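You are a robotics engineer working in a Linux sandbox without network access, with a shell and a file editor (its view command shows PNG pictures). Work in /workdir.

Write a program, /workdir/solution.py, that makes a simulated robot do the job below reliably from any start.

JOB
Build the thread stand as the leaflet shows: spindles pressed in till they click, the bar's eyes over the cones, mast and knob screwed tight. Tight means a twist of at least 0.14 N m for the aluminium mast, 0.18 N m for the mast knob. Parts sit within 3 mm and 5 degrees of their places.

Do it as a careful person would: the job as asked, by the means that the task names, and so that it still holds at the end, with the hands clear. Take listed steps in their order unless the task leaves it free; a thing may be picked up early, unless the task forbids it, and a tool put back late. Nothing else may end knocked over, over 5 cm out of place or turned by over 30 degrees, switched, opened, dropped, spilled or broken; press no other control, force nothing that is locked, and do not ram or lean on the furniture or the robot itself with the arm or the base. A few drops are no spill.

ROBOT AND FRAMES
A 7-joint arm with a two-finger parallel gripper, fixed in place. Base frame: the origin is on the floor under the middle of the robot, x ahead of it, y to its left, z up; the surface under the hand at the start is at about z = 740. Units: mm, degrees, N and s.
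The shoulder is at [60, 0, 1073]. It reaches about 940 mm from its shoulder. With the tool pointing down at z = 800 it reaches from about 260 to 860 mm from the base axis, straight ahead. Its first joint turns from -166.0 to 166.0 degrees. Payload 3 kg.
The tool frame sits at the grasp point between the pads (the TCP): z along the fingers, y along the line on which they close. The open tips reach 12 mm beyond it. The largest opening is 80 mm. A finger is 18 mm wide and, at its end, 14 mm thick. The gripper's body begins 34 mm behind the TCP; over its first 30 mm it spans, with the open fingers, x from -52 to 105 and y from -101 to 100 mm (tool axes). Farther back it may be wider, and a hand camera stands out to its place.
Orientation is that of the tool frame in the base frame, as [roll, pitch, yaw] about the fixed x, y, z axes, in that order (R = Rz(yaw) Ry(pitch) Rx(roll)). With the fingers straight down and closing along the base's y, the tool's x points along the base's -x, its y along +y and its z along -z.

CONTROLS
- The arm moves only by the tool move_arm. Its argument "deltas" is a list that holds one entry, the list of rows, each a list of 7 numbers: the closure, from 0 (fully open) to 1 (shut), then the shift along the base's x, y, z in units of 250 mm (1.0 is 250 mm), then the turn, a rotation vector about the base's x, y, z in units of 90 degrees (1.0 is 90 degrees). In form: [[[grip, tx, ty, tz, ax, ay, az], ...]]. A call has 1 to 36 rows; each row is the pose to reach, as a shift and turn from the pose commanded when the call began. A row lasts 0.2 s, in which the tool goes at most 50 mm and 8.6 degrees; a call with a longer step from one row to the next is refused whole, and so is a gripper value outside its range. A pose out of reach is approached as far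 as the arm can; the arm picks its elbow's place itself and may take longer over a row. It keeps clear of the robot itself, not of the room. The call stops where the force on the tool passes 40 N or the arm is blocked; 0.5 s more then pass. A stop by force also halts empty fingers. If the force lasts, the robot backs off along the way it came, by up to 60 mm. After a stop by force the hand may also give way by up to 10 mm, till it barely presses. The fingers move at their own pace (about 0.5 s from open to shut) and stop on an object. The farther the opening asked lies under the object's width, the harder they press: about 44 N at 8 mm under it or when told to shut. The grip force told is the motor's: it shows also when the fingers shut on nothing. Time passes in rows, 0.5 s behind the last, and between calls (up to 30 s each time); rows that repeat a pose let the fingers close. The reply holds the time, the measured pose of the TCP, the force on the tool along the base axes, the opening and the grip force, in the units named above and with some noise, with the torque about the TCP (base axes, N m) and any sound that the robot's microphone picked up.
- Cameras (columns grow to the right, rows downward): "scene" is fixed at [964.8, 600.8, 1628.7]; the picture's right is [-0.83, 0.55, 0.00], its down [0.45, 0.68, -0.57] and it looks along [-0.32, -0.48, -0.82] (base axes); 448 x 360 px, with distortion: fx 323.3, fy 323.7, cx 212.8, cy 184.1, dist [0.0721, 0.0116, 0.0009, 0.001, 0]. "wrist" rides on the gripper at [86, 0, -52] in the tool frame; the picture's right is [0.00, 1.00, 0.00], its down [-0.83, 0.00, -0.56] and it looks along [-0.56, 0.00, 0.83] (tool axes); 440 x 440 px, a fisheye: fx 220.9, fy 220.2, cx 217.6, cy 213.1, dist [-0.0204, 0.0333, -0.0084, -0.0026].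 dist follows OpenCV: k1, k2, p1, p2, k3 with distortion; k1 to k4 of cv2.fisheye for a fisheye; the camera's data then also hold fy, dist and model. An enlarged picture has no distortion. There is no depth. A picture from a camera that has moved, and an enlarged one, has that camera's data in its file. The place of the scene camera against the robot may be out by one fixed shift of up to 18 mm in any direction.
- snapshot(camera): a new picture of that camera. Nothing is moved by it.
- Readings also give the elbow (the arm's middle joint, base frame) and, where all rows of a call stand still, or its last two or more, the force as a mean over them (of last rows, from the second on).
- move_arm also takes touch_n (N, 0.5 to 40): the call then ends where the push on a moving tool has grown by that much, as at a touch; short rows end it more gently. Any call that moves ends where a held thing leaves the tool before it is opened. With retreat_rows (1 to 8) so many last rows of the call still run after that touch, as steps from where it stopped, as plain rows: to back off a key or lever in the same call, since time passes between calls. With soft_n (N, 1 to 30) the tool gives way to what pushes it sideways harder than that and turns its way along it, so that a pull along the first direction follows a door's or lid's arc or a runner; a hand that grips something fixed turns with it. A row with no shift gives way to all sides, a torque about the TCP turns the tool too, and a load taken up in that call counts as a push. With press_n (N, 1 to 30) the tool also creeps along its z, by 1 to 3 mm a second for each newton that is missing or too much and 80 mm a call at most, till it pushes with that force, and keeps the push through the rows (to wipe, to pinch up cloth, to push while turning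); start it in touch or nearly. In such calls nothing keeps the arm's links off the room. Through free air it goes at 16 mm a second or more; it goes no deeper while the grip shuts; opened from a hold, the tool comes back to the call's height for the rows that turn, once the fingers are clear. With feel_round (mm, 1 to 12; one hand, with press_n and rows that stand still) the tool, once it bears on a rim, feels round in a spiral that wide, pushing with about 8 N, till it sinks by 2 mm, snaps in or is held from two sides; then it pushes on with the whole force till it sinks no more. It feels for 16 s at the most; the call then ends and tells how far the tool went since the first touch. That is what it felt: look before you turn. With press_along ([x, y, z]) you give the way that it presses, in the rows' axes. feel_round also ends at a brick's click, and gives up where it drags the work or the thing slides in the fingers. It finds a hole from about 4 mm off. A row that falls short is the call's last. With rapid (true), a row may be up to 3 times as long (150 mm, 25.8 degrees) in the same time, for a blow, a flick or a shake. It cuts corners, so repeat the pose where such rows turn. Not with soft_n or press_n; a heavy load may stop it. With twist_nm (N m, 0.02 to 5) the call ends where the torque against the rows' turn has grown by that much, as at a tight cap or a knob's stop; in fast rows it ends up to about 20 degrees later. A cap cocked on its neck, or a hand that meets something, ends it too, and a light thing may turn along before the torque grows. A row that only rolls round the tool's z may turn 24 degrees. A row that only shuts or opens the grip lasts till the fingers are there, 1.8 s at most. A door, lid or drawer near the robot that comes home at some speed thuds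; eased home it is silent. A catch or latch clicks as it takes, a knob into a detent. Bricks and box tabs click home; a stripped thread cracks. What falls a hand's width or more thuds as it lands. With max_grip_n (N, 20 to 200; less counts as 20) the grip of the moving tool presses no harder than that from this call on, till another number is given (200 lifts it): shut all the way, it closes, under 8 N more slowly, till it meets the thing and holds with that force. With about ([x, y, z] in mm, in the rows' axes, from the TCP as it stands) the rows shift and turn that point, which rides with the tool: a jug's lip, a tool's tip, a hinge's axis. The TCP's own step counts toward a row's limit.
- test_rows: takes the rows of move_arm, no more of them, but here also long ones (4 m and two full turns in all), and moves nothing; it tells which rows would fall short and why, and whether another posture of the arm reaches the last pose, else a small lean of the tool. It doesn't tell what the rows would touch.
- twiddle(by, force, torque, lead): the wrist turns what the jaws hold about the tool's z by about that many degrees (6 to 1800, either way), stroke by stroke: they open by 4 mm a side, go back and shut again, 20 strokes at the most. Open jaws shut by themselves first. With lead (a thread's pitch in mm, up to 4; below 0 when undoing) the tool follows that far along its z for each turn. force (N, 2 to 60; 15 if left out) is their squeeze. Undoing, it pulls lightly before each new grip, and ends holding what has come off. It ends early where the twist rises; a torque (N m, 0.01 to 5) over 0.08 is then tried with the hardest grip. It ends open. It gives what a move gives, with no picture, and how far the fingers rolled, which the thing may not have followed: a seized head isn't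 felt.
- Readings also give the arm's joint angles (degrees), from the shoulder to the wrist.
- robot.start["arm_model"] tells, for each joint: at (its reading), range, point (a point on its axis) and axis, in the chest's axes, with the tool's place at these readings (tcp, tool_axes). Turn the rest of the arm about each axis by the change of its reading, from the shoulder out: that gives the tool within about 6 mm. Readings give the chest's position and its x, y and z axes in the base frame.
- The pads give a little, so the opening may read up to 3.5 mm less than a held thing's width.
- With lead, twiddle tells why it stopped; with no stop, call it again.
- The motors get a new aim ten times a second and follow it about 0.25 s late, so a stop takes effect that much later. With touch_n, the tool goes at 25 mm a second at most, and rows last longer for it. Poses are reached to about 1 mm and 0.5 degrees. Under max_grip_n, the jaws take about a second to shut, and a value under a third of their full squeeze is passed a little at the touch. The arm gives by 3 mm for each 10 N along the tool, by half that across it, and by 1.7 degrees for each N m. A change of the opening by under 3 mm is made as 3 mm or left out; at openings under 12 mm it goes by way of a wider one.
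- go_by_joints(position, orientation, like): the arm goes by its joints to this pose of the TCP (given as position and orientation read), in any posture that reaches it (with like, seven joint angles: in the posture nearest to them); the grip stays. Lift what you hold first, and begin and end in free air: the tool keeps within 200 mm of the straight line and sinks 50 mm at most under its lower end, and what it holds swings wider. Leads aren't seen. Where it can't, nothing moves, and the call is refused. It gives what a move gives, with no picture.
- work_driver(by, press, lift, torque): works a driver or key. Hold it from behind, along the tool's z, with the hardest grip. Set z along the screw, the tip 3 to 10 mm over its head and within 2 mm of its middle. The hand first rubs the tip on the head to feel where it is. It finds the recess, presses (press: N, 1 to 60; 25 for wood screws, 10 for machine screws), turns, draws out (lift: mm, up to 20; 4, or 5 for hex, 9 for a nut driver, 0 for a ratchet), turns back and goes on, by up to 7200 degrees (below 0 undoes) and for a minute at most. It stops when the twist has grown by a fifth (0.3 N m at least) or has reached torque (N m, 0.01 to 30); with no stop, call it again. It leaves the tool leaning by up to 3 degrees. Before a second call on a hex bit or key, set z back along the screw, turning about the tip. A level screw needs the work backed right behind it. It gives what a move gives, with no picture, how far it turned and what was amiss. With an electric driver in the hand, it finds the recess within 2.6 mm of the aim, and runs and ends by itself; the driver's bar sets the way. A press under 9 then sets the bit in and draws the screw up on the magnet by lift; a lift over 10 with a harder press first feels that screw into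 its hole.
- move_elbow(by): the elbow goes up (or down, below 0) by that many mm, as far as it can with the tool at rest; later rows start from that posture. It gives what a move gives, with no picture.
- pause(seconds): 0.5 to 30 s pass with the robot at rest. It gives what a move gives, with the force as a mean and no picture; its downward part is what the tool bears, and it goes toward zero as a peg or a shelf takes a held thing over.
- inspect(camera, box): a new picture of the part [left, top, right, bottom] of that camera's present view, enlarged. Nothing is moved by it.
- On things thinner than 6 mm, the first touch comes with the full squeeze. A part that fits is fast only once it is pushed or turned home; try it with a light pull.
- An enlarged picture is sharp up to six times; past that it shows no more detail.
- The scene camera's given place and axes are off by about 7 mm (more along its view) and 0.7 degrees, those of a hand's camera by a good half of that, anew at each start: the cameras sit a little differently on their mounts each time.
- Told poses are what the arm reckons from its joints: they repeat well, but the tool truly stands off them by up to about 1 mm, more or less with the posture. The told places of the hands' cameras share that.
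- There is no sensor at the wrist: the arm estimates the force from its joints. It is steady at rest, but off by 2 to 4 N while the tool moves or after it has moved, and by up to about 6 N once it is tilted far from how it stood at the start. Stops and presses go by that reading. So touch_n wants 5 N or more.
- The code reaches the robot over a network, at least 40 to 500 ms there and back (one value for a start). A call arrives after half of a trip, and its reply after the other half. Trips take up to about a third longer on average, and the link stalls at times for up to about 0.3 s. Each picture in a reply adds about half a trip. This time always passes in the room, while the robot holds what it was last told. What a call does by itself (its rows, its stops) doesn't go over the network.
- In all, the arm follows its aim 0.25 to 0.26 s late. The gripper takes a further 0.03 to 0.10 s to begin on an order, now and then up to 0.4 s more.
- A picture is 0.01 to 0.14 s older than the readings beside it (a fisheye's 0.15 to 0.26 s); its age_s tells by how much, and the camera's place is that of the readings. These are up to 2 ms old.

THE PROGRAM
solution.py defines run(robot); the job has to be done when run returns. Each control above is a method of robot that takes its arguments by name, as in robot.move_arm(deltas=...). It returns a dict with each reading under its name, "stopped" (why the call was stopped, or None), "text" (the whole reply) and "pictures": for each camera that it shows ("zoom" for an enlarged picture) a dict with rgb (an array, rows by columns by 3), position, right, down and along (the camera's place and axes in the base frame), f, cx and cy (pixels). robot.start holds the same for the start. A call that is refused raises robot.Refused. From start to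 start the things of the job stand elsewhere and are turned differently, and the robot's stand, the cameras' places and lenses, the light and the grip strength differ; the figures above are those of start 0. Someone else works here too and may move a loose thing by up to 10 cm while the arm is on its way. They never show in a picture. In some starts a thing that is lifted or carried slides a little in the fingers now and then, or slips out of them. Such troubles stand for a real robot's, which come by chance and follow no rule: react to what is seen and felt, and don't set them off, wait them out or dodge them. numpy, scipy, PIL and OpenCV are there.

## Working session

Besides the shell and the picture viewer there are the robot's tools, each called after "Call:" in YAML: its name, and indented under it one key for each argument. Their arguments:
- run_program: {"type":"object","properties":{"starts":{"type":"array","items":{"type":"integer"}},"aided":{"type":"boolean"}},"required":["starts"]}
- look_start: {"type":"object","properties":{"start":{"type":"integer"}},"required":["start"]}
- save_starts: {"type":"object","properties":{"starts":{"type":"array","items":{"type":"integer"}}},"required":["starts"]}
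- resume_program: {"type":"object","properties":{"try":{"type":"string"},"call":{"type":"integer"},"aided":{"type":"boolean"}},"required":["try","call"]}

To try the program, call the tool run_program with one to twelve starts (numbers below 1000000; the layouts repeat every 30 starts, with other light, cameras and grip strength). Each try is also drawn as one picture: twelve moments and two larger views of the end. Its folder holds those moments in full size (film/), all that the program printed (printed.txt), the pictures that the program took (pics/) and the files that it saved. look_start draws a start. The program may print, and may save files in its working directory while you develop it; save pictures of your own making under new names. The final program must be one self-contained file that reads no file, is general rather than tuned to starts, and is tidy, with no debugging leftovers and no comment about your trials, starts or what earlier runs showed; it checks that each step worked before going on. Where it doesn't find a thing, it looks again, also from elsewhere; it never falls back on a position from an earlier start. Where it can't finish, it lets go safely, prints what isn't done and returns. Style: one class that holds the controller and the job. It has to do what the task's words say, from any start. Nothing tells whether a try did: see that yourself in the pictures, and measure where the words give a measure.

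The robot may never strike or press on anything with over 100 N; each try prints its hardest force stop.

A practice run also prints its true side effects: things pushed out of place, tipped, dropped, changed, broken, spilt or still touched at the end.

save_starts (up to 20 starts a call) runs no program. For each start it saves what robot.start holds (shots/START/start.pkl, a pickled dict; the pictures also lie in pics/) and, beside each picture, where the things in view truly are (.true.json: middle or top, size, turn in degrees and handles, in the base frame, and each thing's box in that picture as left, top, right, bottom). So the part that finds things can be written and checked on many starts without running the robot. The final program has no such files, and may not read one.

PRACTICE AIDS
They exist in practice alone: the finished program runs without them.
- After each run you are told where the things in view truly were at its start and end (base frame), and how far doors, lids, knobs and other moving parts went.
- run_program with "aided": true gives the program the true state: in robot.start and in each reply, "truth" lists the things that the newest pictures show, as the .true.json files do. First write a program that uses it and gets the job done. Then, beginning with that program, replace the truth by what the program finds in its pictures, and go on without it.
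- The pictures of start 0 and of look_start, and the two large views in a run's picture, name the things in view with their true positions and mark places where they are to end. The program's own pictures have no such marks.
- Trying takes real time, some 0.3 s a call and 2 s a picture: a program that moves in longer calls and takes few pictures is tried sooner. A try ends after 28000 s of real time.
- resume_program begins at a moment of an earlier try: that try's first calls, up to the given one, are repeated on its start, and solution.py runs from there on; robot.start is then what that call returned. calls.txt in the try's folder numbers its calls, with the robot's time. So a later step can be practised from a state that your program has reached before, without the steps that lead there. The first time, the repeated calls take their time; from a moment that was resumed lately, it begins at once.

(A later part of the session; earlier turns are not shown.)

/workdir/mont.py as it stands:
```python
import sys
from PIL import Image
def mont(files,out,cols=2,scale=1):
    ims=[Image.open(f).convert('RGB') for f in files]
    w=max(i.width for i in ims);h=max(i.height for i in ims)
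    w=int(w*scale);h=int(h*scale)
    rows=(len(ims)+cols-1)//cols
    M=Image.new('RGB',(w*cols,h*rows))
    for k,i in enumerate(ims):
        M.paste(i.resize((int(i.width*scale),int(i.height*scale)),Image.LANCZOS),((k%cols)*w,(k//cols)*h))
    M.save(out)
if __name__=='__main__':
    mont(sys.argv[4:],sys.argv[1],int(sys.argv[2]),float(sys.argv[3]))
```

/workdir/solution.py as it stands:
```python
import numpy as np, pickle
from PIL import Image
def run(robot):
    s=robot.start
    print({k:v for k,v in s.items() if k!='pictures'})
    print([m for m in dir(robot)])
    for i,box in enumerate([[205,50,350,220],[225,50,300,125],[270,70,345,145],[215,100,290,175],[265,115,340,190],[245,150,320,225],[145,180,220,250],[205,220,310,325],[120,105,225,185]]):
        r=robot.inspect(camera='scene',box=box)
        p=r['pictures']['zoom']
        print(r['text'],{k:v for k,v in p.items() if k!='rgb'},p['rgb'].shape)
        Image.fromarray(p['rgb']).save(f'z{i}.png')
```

View /workdir/tmp/a.png

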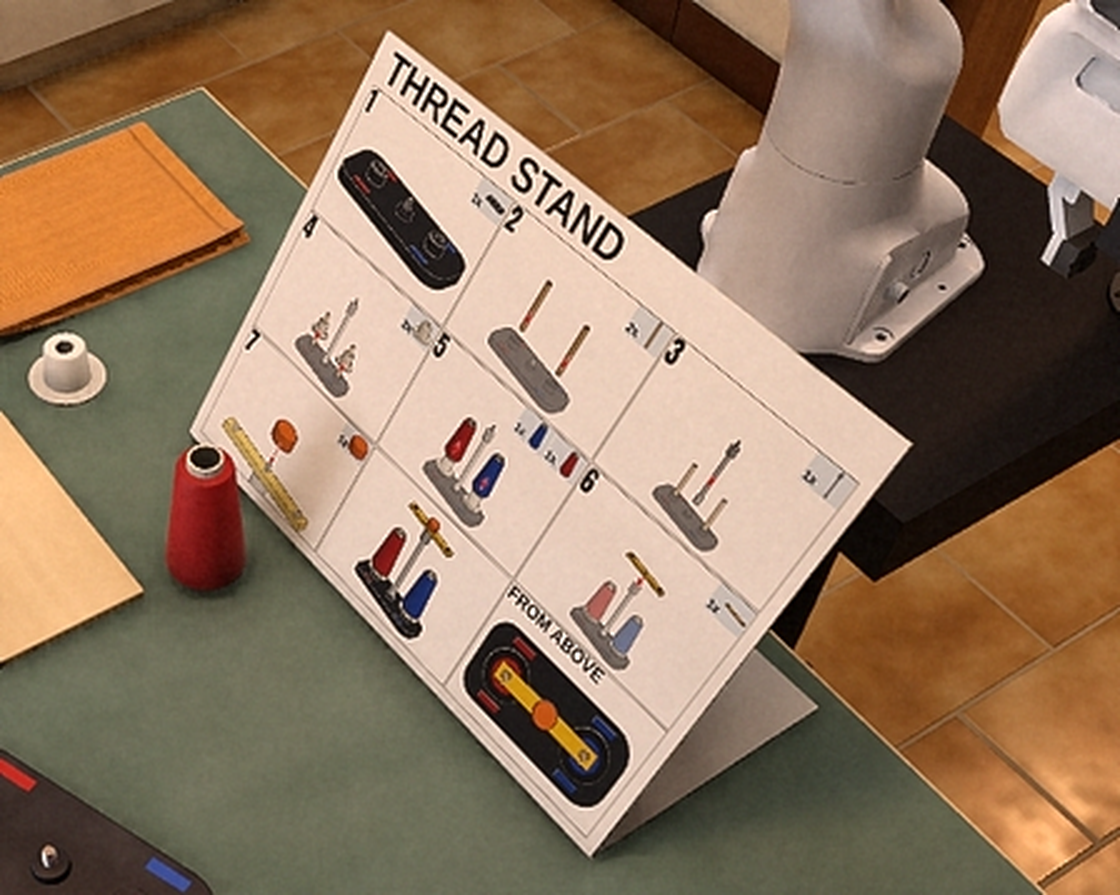

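View /workdir/tmp/b.png

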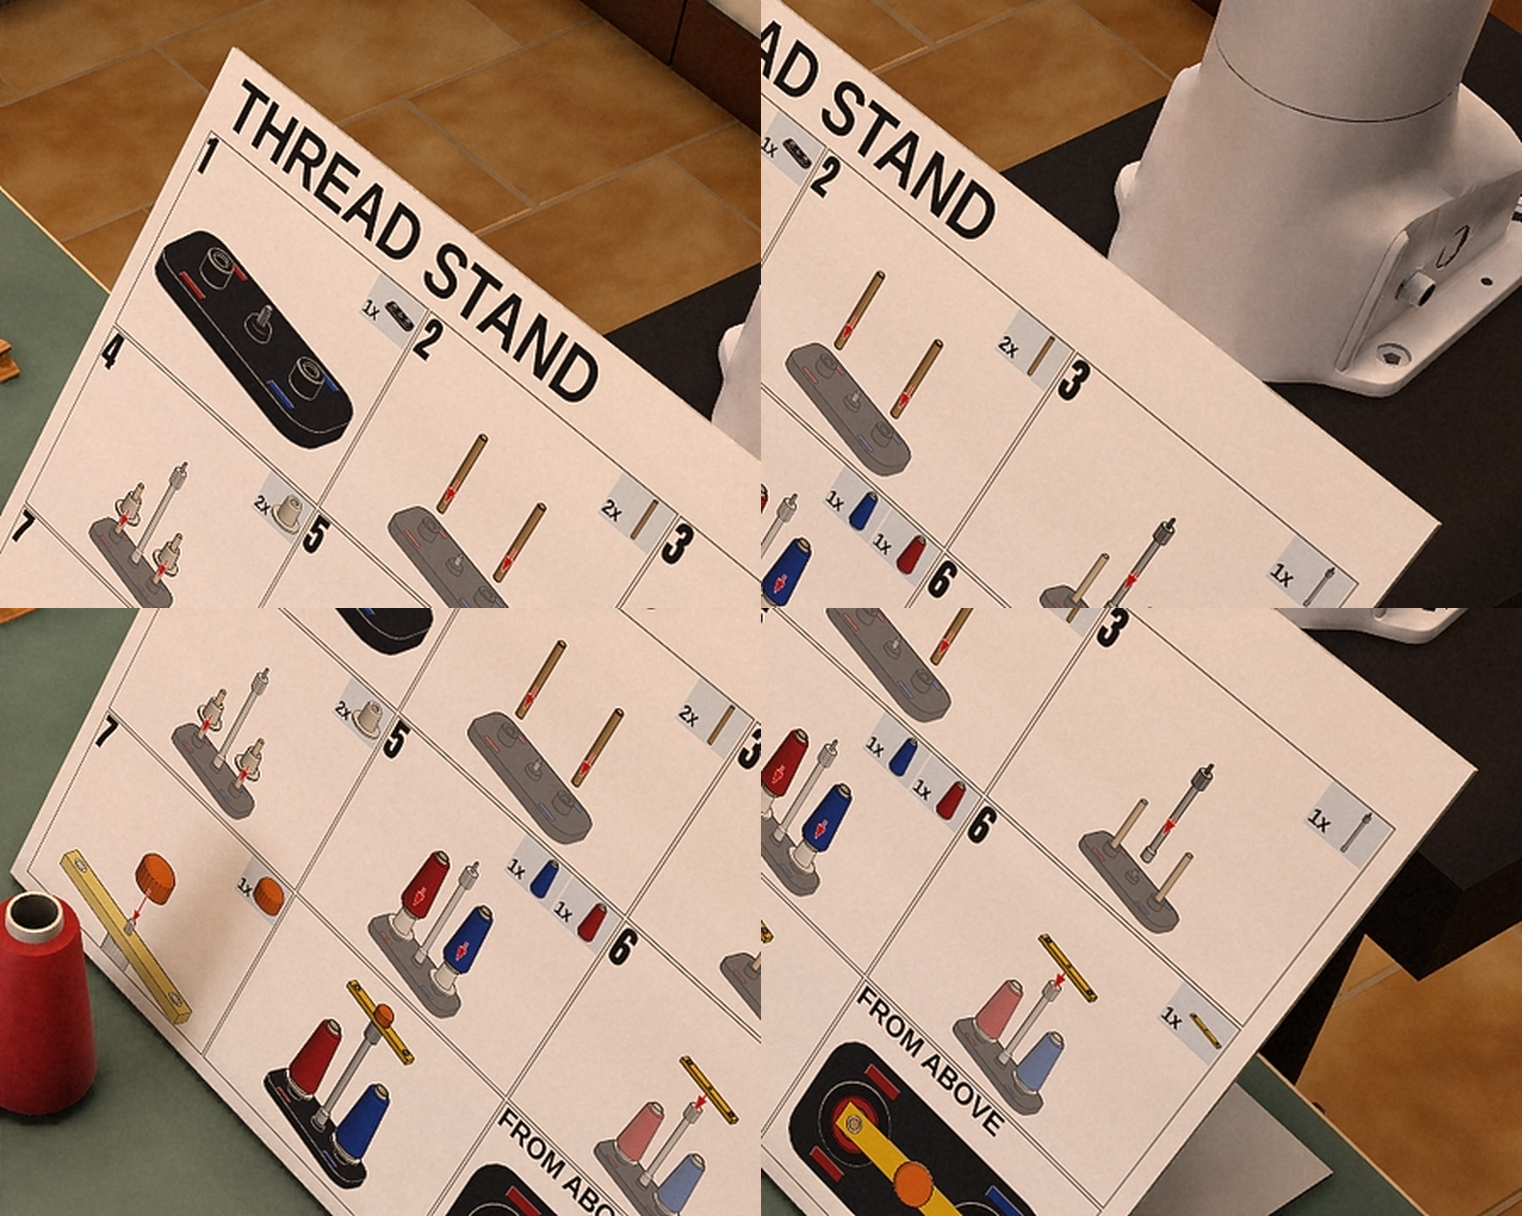

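```bash
cd /workdir; python3 - <<'EOF'
import pickle,json,numpy as np
from PIL import Image
import os
os.makedirs('tmp/s',exist_ok=True)
for s in range(20):
    d=pickle.load(open(f'shots/{s}/start.pkl','rb'))
    Image.fromarray(d['pictures']['scene']['rgb']).save(f'tmp/s/{s:02d}_scene.png')
    Image.fromarray(d['pictures']['wrist']['rgb']).save(f'tmp/s/{s:02d}_wrist.png')
    p=d['pictures']['scene']
    print(s,d['position'],d['orientation'],p['position'],p['along'],p['f'])
    T={}
    for c in ['scene','wrist']:
        for t in json.load(open(f'shots/{s}/pics/000_{c}.true.json'))['things']:
            t.pop('box',None)
            T[json.dumps(t)]=t
    o=[]
    for t in T.values():
        if 'size' in t: o.append(f"{t['name'].split()[0][:4]}{t['name'].split()[-1][:4]} {[int(x) for x in t['centre']]} y{int(t['yaw'])}"+(f" TILT{t['tilt']}" if t['tilt'] else ''))
        else: o.append(str(t))
    print('    ','; '.join(o))
EOF
python3 mont.py tmp/a.png 4 1 tmp/s/0*_scene.png tmp/s/1[01]_scene.png;  python3 mont.py tmp/b.png 4 1 tmp/s/1[2-9]_scene.png
```

```text
0 [328.6, 356.9, 1123.7] [180.0, 0.0, 180.0] [ 964.8  600.8 1628.7] [-0.3157 -0.4774 -0.82  ] 323.3
     oblofoot [787, 142, 757] y111; conehold [571, -214, 756] y-118; redcone [582, -11, 792] y85; conehold [760, -62, 764] y90; bluecone [764, -191, 800] y62; threbar [766, 387, 760] y92; woodspin [678, 339, 800] y92; woodspin [676, 399, 800] y92; alummast [673, 470, 844] y92; mastknob [603, 406, 748] y163; threleaf [424, 90, 873] y92
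1 [152.9, 444.9, 1047.0] [180.0, 0.0, 180.0] [ 696.   732.5 1747.7] [-0.1611 -0.2879 -0.944 ] 401.2
     oblofoot [600, 522, 757] y-22; conehold [784, 178, 762] y-57 TILT14; redcone [631, 105, 762] y110 TILT95; conehold [702, 312, 764] y166; bluecone [584, 241, 792] y-93; threbar [429, 646, 760] y130; woodspin [388, 554, 800] y130; woodspin [350, 600, 800] y130; alummast [304, 656, 844] y130; mastknob [285, 528, 748] y-150; threleaf [310, 283, 873] y137; mastboar [378, 637, 754] y130
2 [555.1, 10.7, 1043.7] [180.0, 0.0, -179.9] [1907.7  416.2 1789.3] [-0.8228 -0.0073 -0.5682] 493.4
     oblofoot [548, 490, 757] y-134; conehold [836, 286, 764] y136; redcone [784, 184, 800] y9; conehold [767, 352, 764] y136; bluecone [717, 258, 800] y101; threbar [410, 713, 760] y138; woodspin [384, 616, 800] y138; woodspin [339, 656, 800] y138; alummast [285, 704, 844] y138; mastknob [425, 554, 748] y154; threleaf [408, 269, 873] y137; {'name': 'orange t-shirt', 'centre': [848.0, 79.0, 746.0], 'corners': [[1051.0, 164.0, 749.0], [923.0, 243.0, 744.0], [631.0, -28.0, 742.0], [749.0, -146.0, 743.0]], 'top_z': 768.0, 'own_corners': [[631.0, -28.0, 742.0], [636.0, -29.0, 756.0], [922.0, 148.0, 749.0], [942.0, 142.0, 748.0]], 'lies_open': 0.47, 'neck': [1051.0, 164.0, 749.0]}
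3 [489.3, 87.5, 1066.6] [-179.9, 0.1, -180.0] [ 274.6 1150.4 1416.6] [ 0.3765 -0.6754 -0.6341] 355.9
     oblofoot [579, 517, 757] y28; conehold [702, 254, 756] y-29; redcone [790, 190, 792] y-86; conehold [653, 378, 762] y16 TILT13; bluecone [840, 305, 800] y-49; threbar [460, 693, 760] y141; woodspin [439, 595, 800] y141; woodspin [392, 632, 800] y141; alummast [336, 677, 844] y141; mastknob [275, 726, 748] y109; threleaf [415, 339, 873] y137
4 [522.3, 21.9, 1019.5] [179.9, 0.0, -180.0] [ 857.   664.7 1732. ] [-0.229  -0.1956 -0.9536] 430.8
     oblofoot [638, 537, 757] y146; conehold [817, 248, 764] y58; redcone [728, 167, 792] y-158; conehold [758, 388, 764] y135; bluecone [567, 370, 763] y26 TILT95; threbar [434, 641, 760] y118; woodspin [376, 559, 800] y118; woodspin [347, 612, 800] y118; alummast [313, 675, 844] y118; mastknob [384, 622, 756] y28; threleaf [377, 296, 873] y134; {'name': 'orange t-shirt', 'centre': [848.0, 79.0, 746.0], 'corners': [[1051.0, 164.0, 749.0], [923.0, 243.0, 744.0], [631.0, -28.0, 742.0], [749.0, -146.0, 743.0]], 'top_z': 768.0, 'own_corners': [[631.0, -28.0, 742.0], [636.0, -29.0, 756.0], [922.0, 148.0, 749.0], [942.0, 142.0, 748.0]], 'lies_open': 0.47, 'neck': [1051.0, 164.0, 749.0]}
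5 [412.0, 255.3, 1065.4] [-180.0, 0.0, -180.0] [ 741.9  669.2 1705.9] [-0.218  -0.2211 -0.9506] 371.7
     oblofoot [567, 484, 757] y167; conehold [848, 294, 764] y11; redcone [601, 291, 792] y-47; conehold [674, 213, 756] y38; bluecone [741, 376, 800] y-54; threbar [453, 708, 760] y135; woodspin [421, 612, 800] y135; woodspin [378, 655, 800] y135; alummast [327, 706, 844] y135; mastknob [328, 567, 748] y-66; threleaf [362, 315, 873] y134
6 [421.0, 265.0, 1088.7] [180.0, -0.1, 179.9] [ 560.   867.6 1681. ] [-0.0918 -0.3441 -0.9344] 393.9
     oblofoot [509, 565, 757] y57; conehold [699, 266, 762] y168 TILT14; redcone [600, 307, 792] y-40; conehold [672, 370, 764] y-27; bluecone [507, 409, 762] y-94 TILT95; threbar [363, 790, 760] y135; woodspin [332, 694, 800] y135; woodspin [289, 736, 800] y135; alummast [238, 787, 844] y135; mastknob [283, 642, 748] y67; threleaf [292, 428, 873] y139
7 [490.7, 190.7, 1055.2] [-180.0, 0.0, 180.0] [ 850.8  453.7 1730.4] [-0.2821 -0.0313 -0.9589] 443.0
     oblofoot [542, 426, 757] y-125; conehold [803, 159, 764] y-143; redcone [602, 243, 792] y-42; conehold [719, 90, 756] y-18; bluecone [694, 206, 800] y1; threbar [435, 640, 760] y157; woodspin [441, 540, 800] y157; woodspin [386, 564, 800] y157; alummast [320, 592, 844] y157; mastknob [266, 587, 753] y89 TILT22; threleaf [334, 278, 873] y130; coneboar [760, 251, 744] y135
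8 [448.9, -184.3, 1103.5] [180.0, 0.0, -180.0] [ 908.4  -46.5 1754.6] [-0.241   0.008  -0.9705] 413.6
     oblofoot [696, -60, 757] y-1; conehold [684, -365, 761] y-114 TILT12; redcone [598, -327, 800] y-146; conehold [703, -167, 764] y62; bluecone [674, -250, 800] y-100; threbar [637, 257, 760] y89; woodspin [547, 213, 800] y89; woodspin [548, 273, 800] y89; alummast [549, 345, 844] y89; mastknob [639, 359, 756] y89; threleaf [405, -80, 873] y100; coneboar [664, -248, 744] y85
9 [295.9, -236.5, 1050.4] [179.9, 0.0, 179.9] [ 893.9 -592.  1408.9] [-0.3728  0.6513 -0.6609] 359.1
     oblofoot [645, 47, 757] y-57; conehold [688, -284, 764] y89; redcone [495, -244, 762] y-83 TILT95; conehold [721, -188, 764] y-71; bluecone [596, -130, 800] y126; threbar [721, 300, 760] y90; woodspin [631, 255, 800] y90; woodspin [631, 315, 800] y90; alummast [631, 387, 844] y90; mastknob [541, 268, 748] y176; threleaf [407, 26, 873] y88; {'name': 'orange t-shirt', 'centre': [555.0, -444.0, 746.0], 'corners': [[759.0, -528.0, 749.0], [725.0, -381.0, 744.0], [327.0, -366.0, 742.0], [326.0, -533.0, 743.0]], 'top_z': 768.0, 'own_corners': [[327.0, -366.0, 742.0], [329.0, -371.0, 756.0], [656.0, -448.0, 749.0], [667.0, -466.0, 748.0]], 'lies_open': 0.47, 'neck': [759.0, -528.0, 749.0]}
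10 [313.3, -265.1, 1086.6] [-180.0, 0.0, 180.0] [ 924.8   60.2 1727.4] [-0.3221 -0.2176 -0.9213] 318.7
     oblofoot [709, -14, 757] y15; conehold [523, -316, 756] y-146; redcone [688, -351, 800] y39; conehold [736, -188, 760] y108 TILT10; bluecone [520, -141, 762] y-123 TILT95; threbar [723, 199, 760] y96; woodspin [639, 145, 800] y96; woodspin [632, 205, 800] y96; alummast [625, 276, 844] y96; mastknob [528, 219, 748] y-145; threleaf [367, -95, 873] y91
11 [400.1, 40.4, 1092.2] [179.9, 0.0, 179.9] [1183.8  303.9 1529.1] [-0.6705  0.0804 -0.7375] 416.0
     oblofoot [493, 446, 757] y180; conehold [682, 131, 756] y-152; redcone [560, 287, 792] y-114; conehold [694, 300, 764] y124; bluecone [809, 267, 800] y-130; threbar [406, 662, 760] y138; woodspin [378, 565, 800] y138; woodspin [334, 606, 800] y138; alummast [281, 654, 844] y138; mastknob [291, 525, 748] y-131; threleaf [332, 297, 873] y134
12 [109.6, 427.7, 1039.0] [-179.9, 0.0, -180.0] [ 620.9  703.2 1771. ] [-0.1401 -0.2613 -0.955 ] 378.8
     oblofoot [447, 493, 757] y93; conehold [566, 329, 764] y-145; redcone [735, 337, 800] y88; conehold [683, 413, 764] y-150; bluecone [625, 201, 792] y38; threbar [314, 704, 760] y126; woodspin [267, 615, 800] y126; woodspin [232, 664, 800] y126; alummast [190, 722, 844] y126; mastknob [204, 625, 754] y23 TILT32; threleaf [201, 415, 873] y135; mastboar [262, 698, 754] y126
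13 [541.8, -84.8, 1056.2] [-180.0, 0.0, 180.0] [ 454.3  955.9 1662. ] [ 0.2354 -0.5188 -0.8218] 358.6
     oblofoot [570, 446, 757] y34; conehold [625, 279, 756] y-74; redcone [765, 123, 792] y-145; conehold [809, 343, 764] y135; bluecone [848, 264, 800] y-85; threbar [462, 671, 760] y129; woodspin [420, 580, 800] y129; woodspin [383, 627, 800] y129; alummast [338, 683, 844] y129; mastknob [426, 643, 756] y-45; threleaf [421, 272, 873] y135
14 [550.5, -6.2, 1108.8] [-180.0, -0.1, -179.8] [ 496.2 1245.8 1499.7] [ 0.0176 -0.7772 -0.629 ] 467.7
     oblofoot [569, 550, 757] y169; conehold [672, 141, 756] y-23; redcone [578, 256, 792] y-25; conehold [667, 395, 764] y-104; bluecone [695, 260, 800] y55; threbar [379, 685, 760] y138; woodspin [352, 588, 800] y138; woodspin [307, 629, 800] y138; alummast [254, 677, 844] y138; mastknob [182, 666, 748] y-80; {'name': 'orange t-shirt', 'centre': [777.0, 79.0, 746.0], 'corners': [[980.0, 164.0, 749.0], [853.0, 243.0, 744.0], [561.0, -28.0, 742.0], [678.0, -146.0, 743.0]], 'top_z': 768.0, 'own_corners': [[561.0, -28.0, 742.0], [565.0, -29.0, 756.0], [851.0, 148.0, 749.0], [871.0, 142.0, 748.0]], 'lies_open': 0.47, 'neck': [980.0, 164.0, 749.0]}; threleaf [342, 264, 873] y131
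15 [349.1, 437.3, 1065.0] [-179.9, -0.1, -180.0] [ 455.1 1253.1 1466.9] [ 0.0209 -0.7933 -0.6085] 440.8
     oblofoot [491, 533, 757] y134; conehold [605, 393, 764] y45; redcone [750, 187, 773] y49 TILT90; conehold [510, 299, 756] y133; bluecone [592, 230, 792] y-141; threbar [373, 715, 760] y118; woodspin [314, 633, 800] y118; woodspin [287, 687, 800] y118; alummast [253, 750, 844] y118; mastknob [136, 683, 748] y-173; threleaf [282, 312, 873] y134; mastboar [322, 716, 754] y118; coneboar [649, 369, 744] y137
16 [373.3, 284.4, 1082.1] [179.9, -0.1, -180.0] [ 618.3  778.6 1716.8] [-0.0369 -0.3098 -0.9501] 375.3
     oblofoot [526, 582, 757] y63; conehold [751, 354, 764] y125; redcone [748, 234, 800] y-57; conehold [696, 429, 762] y-52 TILT12; bluecone [642, 290, 800] y-35; threbar [398, 752, 760] y136; woodspin [367, 656, 800] y136; woodspin [324, 698, 800] y136; alummast [273, 748, 844] y136; mastknob [273, 651, 748] y-54; threleaf [378, 311, 873] y132
17 [460.0, -230.2, 1018.5] [180.0, 0.0, 180.0] [1127.7  201.1 1757.6] [-0.4179 -0.0567 -0.9067] 415.3
     oblofoot [636, 145, 757] y96; conehold [719, -57, 764] y100; redcone [833, 8, 792] y55; conehold [592, -57, 756] y26; bluecone [580, -165, 792] y27; threbar [771, 375, 760] y80; woodspin [675, 346, 800] y80; woodspin [685, 405, 800] y80; alummast [697, 476, 844] y80; mastknob [580, 361, 748] y18; {'name': 'orange t-shirt', 'centre': [605.0, -344.0, 746.0], 'corners': [[809.0, -428.0, 749.0], [775.0, -282.0, 744.0], [377.0, -266.0, 742.0], [376.0, -433.0, 743.0]], 'top_z': 768.0, 'own_corners': [[377.0, -266.0, 742.0], [379.0, -271.0, 756.0], [706.0, -348.0, 749.0], [717.0, -366.0, 748.0]], 'lies_open': 0.47, 'neck': [809.0, -428.0, 749.0]}; coneboar [715, -110, 744] y90
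18 [329.2, 356.0, 1125.0] [-179.9, 0.0, 180.0] [1156.6  179.5 1439.4] [-0.7155  0.25   -0.6523] 398.9
     oblofoot [544, 396, 757] y-12; conehold [597, 210, 756] y44; redcone [692, 127, 792] y19; conehold [668, 286, 764] y-51; bluecone [764, 184, 800] y-21; threbar [449, 602, 760] y129; woodspin [407, 510, 800] y129; woodspin [370, 557, 800] y129; alummast [325, 613, 844] y129; mastknob [349, 495, 752] y-38 TILT17; threleaf [316, 307, 873] y135
19 [427.4, 20.1, 1108.6] [-180.0, 0.0, -180.0] [ 496.4  987.9 1546.6] [ 0.0194 -0.6519 -0.758 ] 407.1
     oblofoot [520, 453, 757] y177; conehold [810, 221, 764] y-78; redcone [637, 106, 762] y-35 TILT95; conehold [675, 359, 763] y157 TILT16; bluecone [519, 370, 763] y105 TILT95; threbar [370, 646, 760] y129; woodspin [328, 555, 800] y129; woodspin [290, 601, 800] y129; alummast [245, 657, 844] y129; mastknob [346, 602, 756] y-89; threleaf [348, 253, 873] y134
```

View /workdir/tmp/a.png

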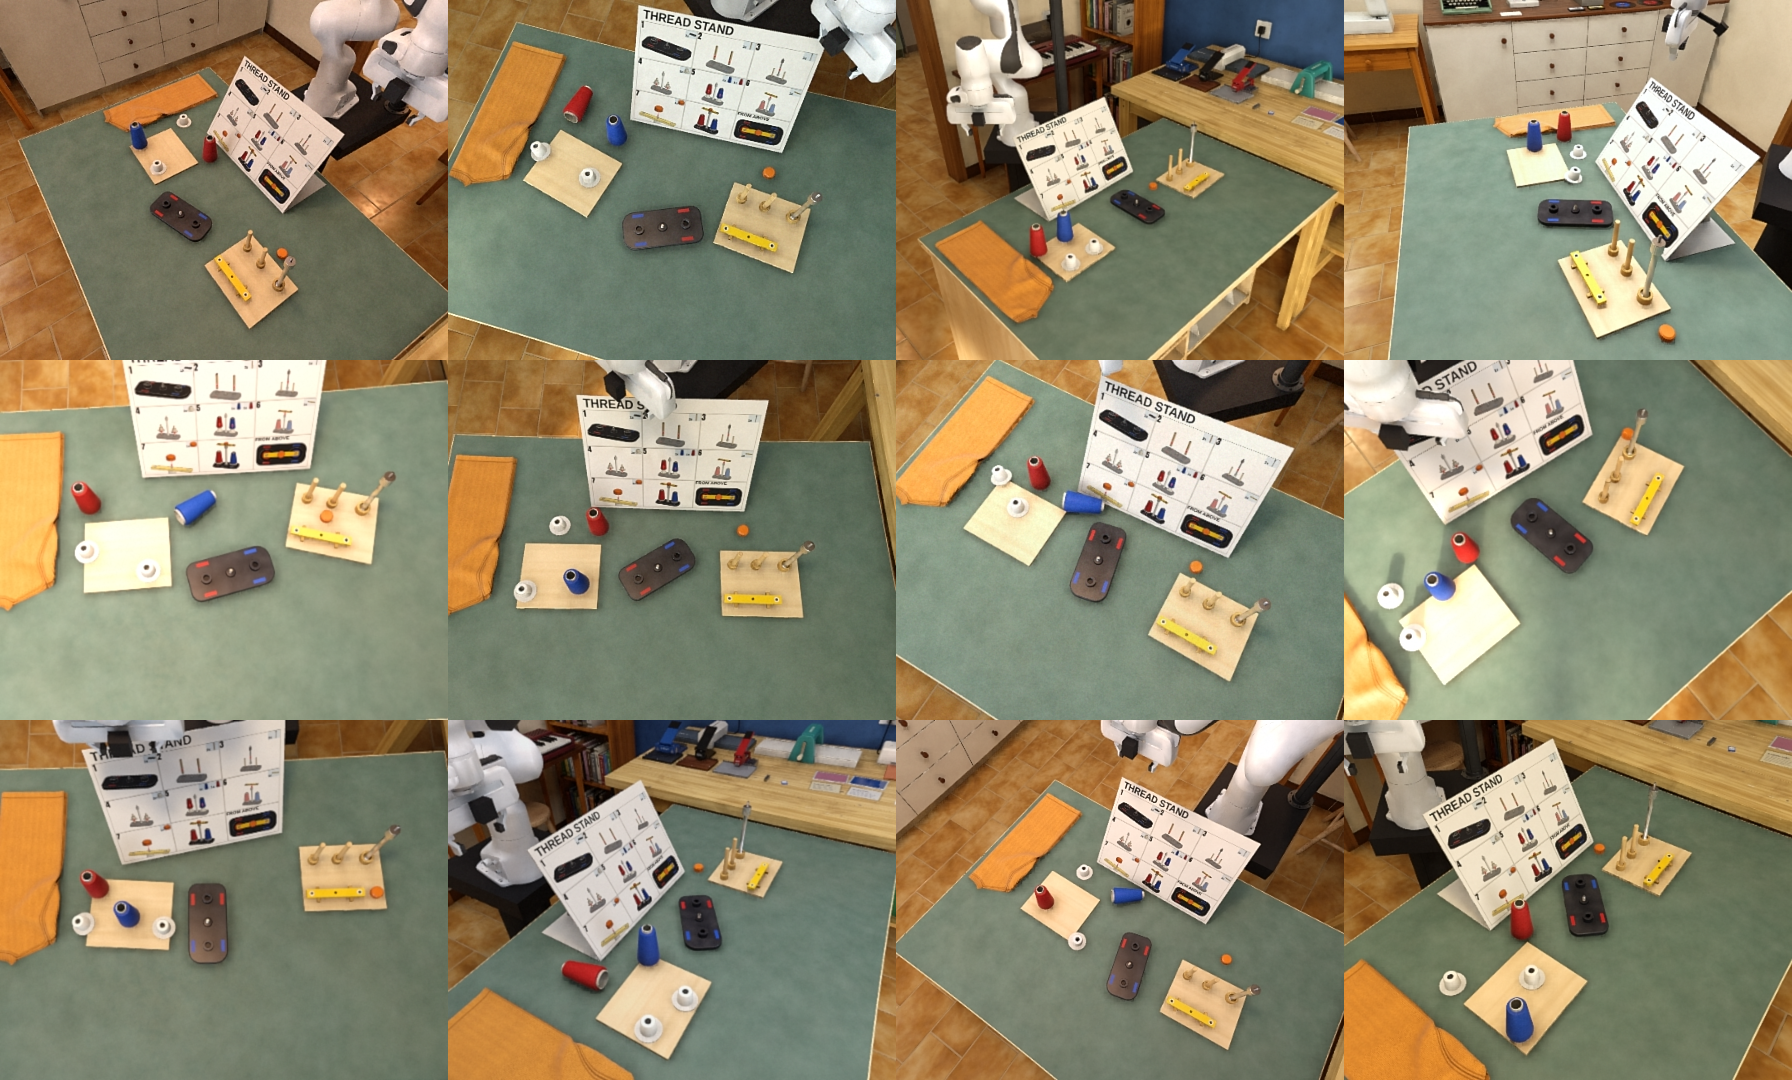

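View /workdir/tmp/b.png

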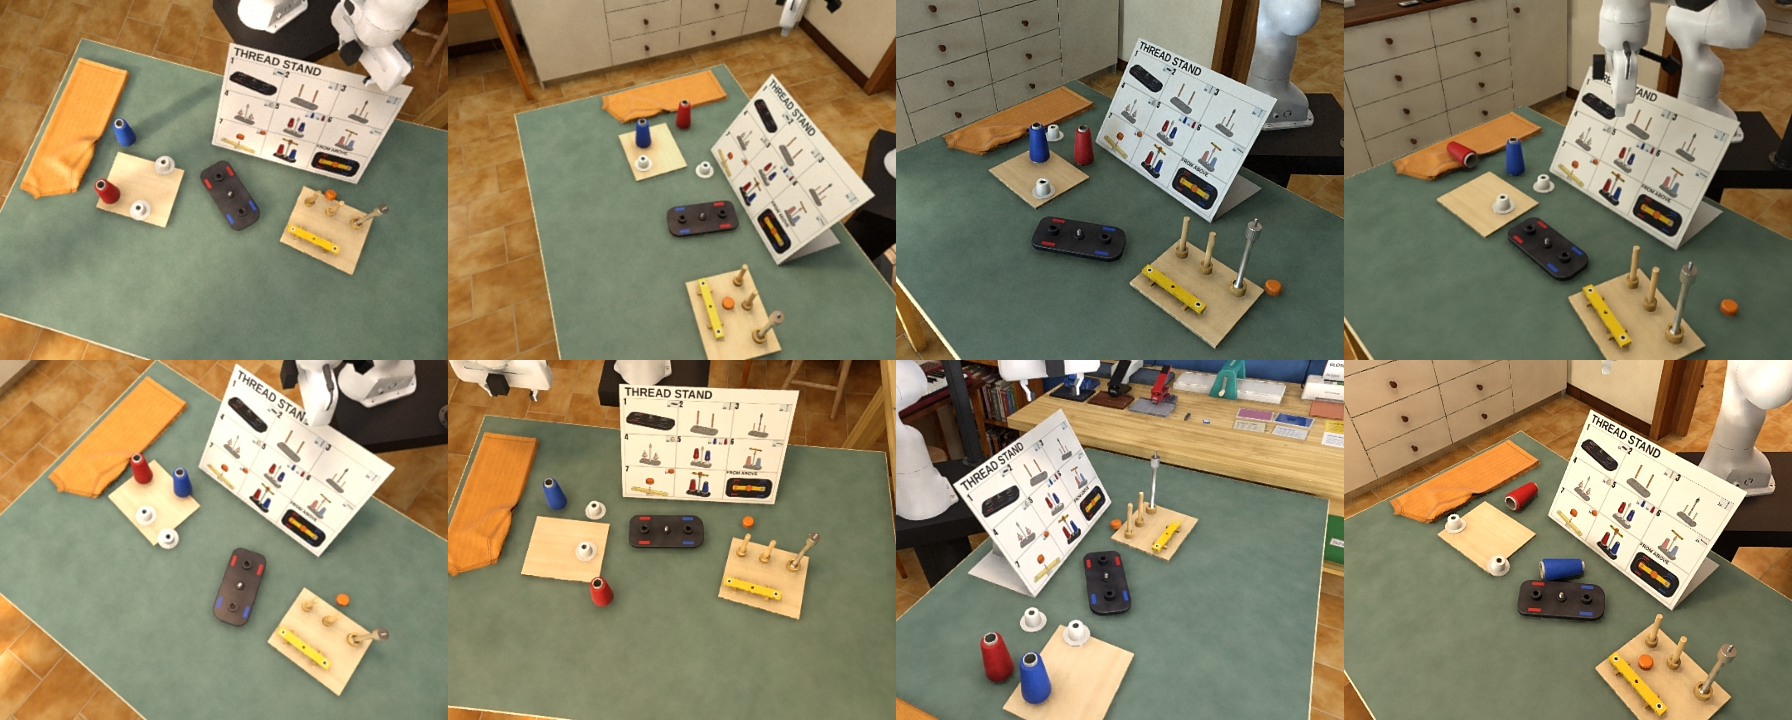

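```bash
cd /workdir
cat > base.py <<'EOF'
import numpy as np, cv2, pickle, time
from PIL import Image
from scipy.spatial.transform import Rotation as Rot
def rpy(o): return Rot.from_euler('xyz',o,degrees=True).as_matrix()
def unit(v): v=np.asarray(v,float); return v/np.linalg.norm(v)
def toolR(yaw,tilt=0):
    # yaw: azimuth of tool x; tilt>0: camera side up
    c,s=np.cos(np.radians(yaw)),np.sin(np.radians(yaw)); d=np.array([c,s,0]); up=np.array([0,0,1.])
    t=np.radians(tilt); x=d*np.cos(t)+up*np.sin(t); z=d*np.sin(t)-up*np.cos(t)
    return np.column_stack([x,np.cross(z,x),z])
class B:
    def __init__(s,robot):
        s.r=robot; s.last=robot.start; s.g=1-robot.start['gripper_width']/80 if robot.start['finger_force']<5 else 1.0; s.g=float(np.clip(s.g,0,1)); s.log=[]
    @property
    def p(s): return np.array(s.last['position'])
    @property
    def R(s): return rpy(s.last['orientation'])
    def call(s,name,**k):
        r=getattr(s.r,name)(**k)
        if 'position' in r: s.last=r
        return r
    def move(s,p=None,R=None,step=40,astep=8,hold=2,**k):
        p=s.p if p is None else np.array(p,float); R=s.R if R is None else R
        while True:
            d=p-s.p; w=Rot.from_matrix(R@s.R.T).as_rotvec(degrees=True)
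            n=max(1,int(np.ceil(max(np.linalg.norm(d)/step,np.linalg.norm(w)/astep))))
            m=min(n,36-hold)
            rows=[[s.g,*(d*i/n/250),*(w*i/n/90)] for i in range(1,m+1)]
            rows+=[rows[-1]]*hold
            r=s.call('move_arm',deltas=[[list(map(float,x)) for x in rows]],**k)
            if m==n or r['stopped']: return r
    def grip(s,w,**k):
        s.g=float(np.clip(1-w/80,0,1))
        return s.call('move_arm',deltas=[[[s.g,0,0,0,0,0,0]]*3],**k)
    def keep(s,pic,name):
        d=dict(pic); d['tcp']=s.p; d['R']=s.R; d['q']=s.last['joint angles']; d['w']=s.last['gripper_width']; d['truth']=s.last.get('truth')
        pickle.dump(d,open(name+'.pkl','wb')); Image.fromarray(pic['rgb']).save(name+'.png')
def proj(c,P):
    P=np.atleast_2d(P)-c['position']; x,y,z=P@c['right'],P@c['down'],P@c['along']
    if c.get('model')=='fisheye':
        r=np.hypot(x,y)+1e-9; t=np.arctan2(r,z); k=c['dist']; td=t*(1+k[0]*t**2+k[1]*t**4+k[2]*t**6+k[3]*t**8); u,v=td*x/r,td*y/r
    elif c.get('model')=='radial':
        u,v=x/z,y/z; k=c['dist']; r2=u*u+v*v; f=1+k[0]*r2+k[1]*r2**2+k[4]*r2**3
        u,v=u*f+2*k[2]*u*v+k[3]*(r2+2*u*u),v*f+k[2]*(r2+2*v*v)+2*k[3]*u*v
    else: u,v=x/z,y/z
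    return np.c_[c['f']*u+c['cx'],c.get('fy',c['f'])*v+c['cy']]
EOF
cat base.py > solution.py; cat >> solution.py <<'EOF'
def run(robot):
    b=B(robot); sc=robot.start['pictures']['scene']
    P=np.array([560,200,1150.])
    v=unit(P+[0,0,100]-sc['position'])
    z=unit(np.array([0,0,-1.])-v*(v@[0,0,-1])); h=np.cross(v,z)
    for i,a in enumerate([0,45,90,135,180,225,270]):
        x=v*np.cos(np.radians(a))-h*np.sin(np.radians(a))*(1 if np.cross(v,h)[2]<0 else -1)
        R=np.column_stack([x,np.cross(z,x),z])
        t=time.time()
        r=b.move(P,R)
        print(a,time.time()-t,r['text'],list(r['pictures'].keys()))
        c=proj(sc,P-z*100)[0]
        box=[c[0]-70,c[1]-50,c[0]+70,c[1]+50]
        r=robot.inspect(camera='scene',box=[int(x) for x in box]); b.keep(r['pictures']['zoom'],f'h{i}')
        if i in (0,2): b.keep(robot.snapshot(camera='scene')['pictures']['scene'],f's{i}')
    b.grip(20)
    r=robot.snapshot(camera='wrist'); b.keep(r['pictures']['wrist'],'w0')
    print(robot.test_rows(deltas=[[[0,1,0,0,0,0,0],[0,2,0,0,0,0,0]]]))
EOF
```

```text
(no output)
```

Call:
run_program:
  starts: [2]
  aided: true

```text
start 2: the program ran to its end; ended at 19 s after 19 calls; force stops 0; side effects: none; picture: runs/003_start2/film.png
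truly, at the start (base frame, mm): oblong iron foot middle [548.0, 490.0, 757.0], turned -134.0 degrees; cone holder middle [836.0, 286.0, 764.0], turned 136.0 degrees; red thread cone middle [784.0, 184.0, 800.0], turned 9.0 degrees; cone holder middle [767.0, 352.0, 764.0], turned 136.0 degrees; blue thread cone middle [717.0, 258.0, 800.0], turned 101.0 degrees; thread guide bar middle [410.0, 713.0, 760.0], turned 138.0 degrees; wooden spindle middle [384.0, 616.0, 800.0], turned 138.0 degrees; wooden spindle middle [339.0, 656.0, 800.0], turned 138.0 degrees; aluminium mast middle [285.0, 704.0, 844.0], turned 138.0 degrees; mast knob middle [425.0, 554.0, 748.0], turned 154.0 degrees; thread stand leaflet middle [408.0, 269.0, 873.0], turned 137.0 degrees; orange t-shirt middle [848.0, 79.0, 746.0], its own corners (two of the hem, then the upper outer ends) [[631.0, -28.0, 742.0], [636.0, -29.0, 756.0], [922.0, 148.0, 749.0], [942.0, 142.0, 748.0]], the middle of its top edge [1051.0, 164.0, 749.0], 47% lying open
truly, at the end (base frame, mm): oblong iron foot middle [548.0, 490.0, 757.0], turned -134.0 degrees; cone holder middle [836.0, 286.0, 764.0], turned 136.0 degrees; red thread cone middle [784.0, 184.0, 800.0], turned 9.0 degrees; cone holder middle [767.0, 352.0, 764.0], turned 136.0 degrees; blue thread cone middle [717.0, 258.0, 800.0], turned 101.0 degrees; thread guide bar middle [410.0, 713.0, 760.0], turned 138.0 degrees; wooden spindle middle [384.0, 616.0, 800.0], turned 138.0 degrees; wooden spindle middle [339.0, 656.0, 800.0], turned 138.0 degrees; aluminium mast middle [285.0, 704.0, 844.0], turned 138.0 degrees; mast knob middle [425.0, 554.0, 748.0], turned 154.0 degrees; thread stand leaflet middle [408.0, 269.0, 873.0], turned 137.0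 degrees
.0, 0.0], [0.0, 0.0, 1.0]] []
270 1.7496259212493896 clock: 17.0
position: [559.8, 201.4, 1149.2]
orientation: [158.5, -0.2, 98.6]
force: [-1.2, 1.6, -1.5]
mean force: [-0.23, 1.28, -1.95]
wrist_torque: [-0.19, -0.06, -0.07]
gripper_width: 80.0
finger_force: 0.0
joint angles: [131.0, -90.7, -55.5, 122.8, -91.5, 109.7, -208.7]
elbow: [319.1, -194.0, 1115.9]
joints allow a turn about the tool's z of: [320.0, 0.0]
chest position: [0.1, -0.2, 1073.0]
chest axes: [[1.0, 0.0, 0.0], [0.0, 1.0, 0.0], [0.0, 0.0, 1.0]] []
{'stopped': None, 'text': 'would fall short: row 1, 2 (row 1: joint 7 at its end (1 is at the shoulder); short by 251.0 mm and 0.0 degrees; no clear posture reaches the last pose from here)', 'would fall short': 'row 1, 2 (row 1: joint 7 at its end (1 is at the shoulder); short by 251.0 mm and 0.0 degrees; no clear posture reaches the last pose from here)', 'truth': [{'name': 'oblong iron foot', 'centre': [548.0, 490.0, 757.0], 'size': [200.0, 95.0, 35.0], 'yaw': -134.0, 'tilt': 0, 'foot_top_z': [740.0, 775.0]}, {'name': 'cone holder', 'centre': [836.0, 286.0, 764.0], 'size': [56.0, 56.0, 32.0], 'yaw': 136.0, 'tilt': 0, 'foot_top_z': [748.0, 780.0]}, {'name': 'red thread cone', 'centre': [784.0, 184.0, 800.0], 'size': [54.0, 54.0, 105.0], 'yaw': 9.0, 'tilt': 0, 'foot_top_z': [748.0, 853.0]}, {'name': 'cone holder', 'centre': [767.0, 352.0, 764.0], 'size': [56.0, 56.0, 32.0], 'yaw': 136.0, 'tilt': 0, 'foot_top_z': [748.0, 780.0]}, {'name': 'blue thread cone', 'centre': [717.0, 258.0, 800.0], 'size': [54.0, 54.0, 105.0], 'yaw': 101.0, 'tilt': 0, 'foot_top_z': [748.0, 853.0]}, {'name': 'thread guide bar', 'centre': [410.0, 713.0, 760.0], 'size': [140.0, 20.0, 8.0], 'yaw': 138.0, 'tilt': 0, 'foot_top_z': [756.0, 764.0]}, {'name': 'wooden spindle', 'centre':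 [384.0, 616.0, 800.0], 'size': [12.0, 12.0, 105.0], 'yaw': 138.0, 'tilt': 0, 'foot_top_z': [748.0, 853.0]}, {'name': 'wooden spindle', 'centre': [339.0, 656.0, 800.0], 'size': [12.0, 12.0, 105.0], 'yaw': 138.0, 'tilt': 0, 'foot_top_z': [748.0, 853.0]}, {'name': 'aluminium mast', 'centre': [285.0, 704.0, 844.0], 'size': [24.0, 24.0, 192.0], 'yaw': 138.0, 'tilt': 0, 'foot_top_z': [748.0, 940.0]}, {'name': 'mast knob', 'centre': [425.0, 554.0, 748.0], 'size': [30.0, 30.0, 16.0], 'yaw': 154.0, 'tilt': 0, 'foot_top_z': [740.0, 756.0]}, {'name': 'thread stand leaflet', 'centre': [408.0, 269.0, 873.0], 'size': [420.0, 193.0, 265.0], 'yaw': 137.0, 'tilt': 0, 'foot_top_z': [740.0, 1005.0]}], 'pictures': {}}
```

```bash
cd /workdir; R=runs/003_start2; grep -E "^[0-9]+ [0-9]|joint ang|^orient" $R/printed.txt | cut -c1-150; cat $R/calls.txt | cut -c1-120| head -8; python3 mont.py tmp/a.png 3 1.3 $R/h?.png $R/s2.png $R/w0.png
```

```text
0 1.371387004852295 clock: 2.1
orientation: [180.0, 21.4, -171.1]
joint angles: [8.9, -15.1, 13.2, 129.7, -2.0, 44.2, 14.5]
45 1.4598004817962646 clock: 4.7
orientation: [-164.4, 15.2, -123.7]
joint angles: [14.8, -14.9, 7.6, 129.9, -4.1, 43.9, -29.3]
90 1.432554006576538 clock: 7.0
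orientation: [-158.4, -0.1, -80.7]
joint angles: [20.5, -14.8, 2.2, 129.9, -6.3, 44.0, -72.9]
135 1.4223003387451172 clock: 9.5
orientation: [-164.3, -14.9, -37.9]
joint angles: [26.1, -14.6, -3.1, 129.7, -8.0, 44.3, -116.4]
180 1.3734915256500244 clock: 11.8
orientation: [179.6, -21.6, 8.9]
joint angles: [31.4, -14.8, -7.9, 129.5, -10.9, 44.7, -159.1]
225 1.3877902030944824 clock: 14.2
orientation: [164.7, -15.1, 56.3]
joint angles: [37.3, -15.2, -13.6, 129.6, -12.0, 44.9, -203.8]
270 1.7496259212493896 clock: 17.0
orientation: [158.5, -0.2, 98.6]
joint angles: [131.0, -90.7, -55.5, 122.8, -91.5, 109.7, -208.7]
1 2.1 s move_arm
2 2.2 s inspect
3 2.4 s snapshot
4 4.7 s move_arm
5 4.7 s inspect
6 7.0 s move_arm
7 7.1 s inspect
8 7.2 s snapshot
```

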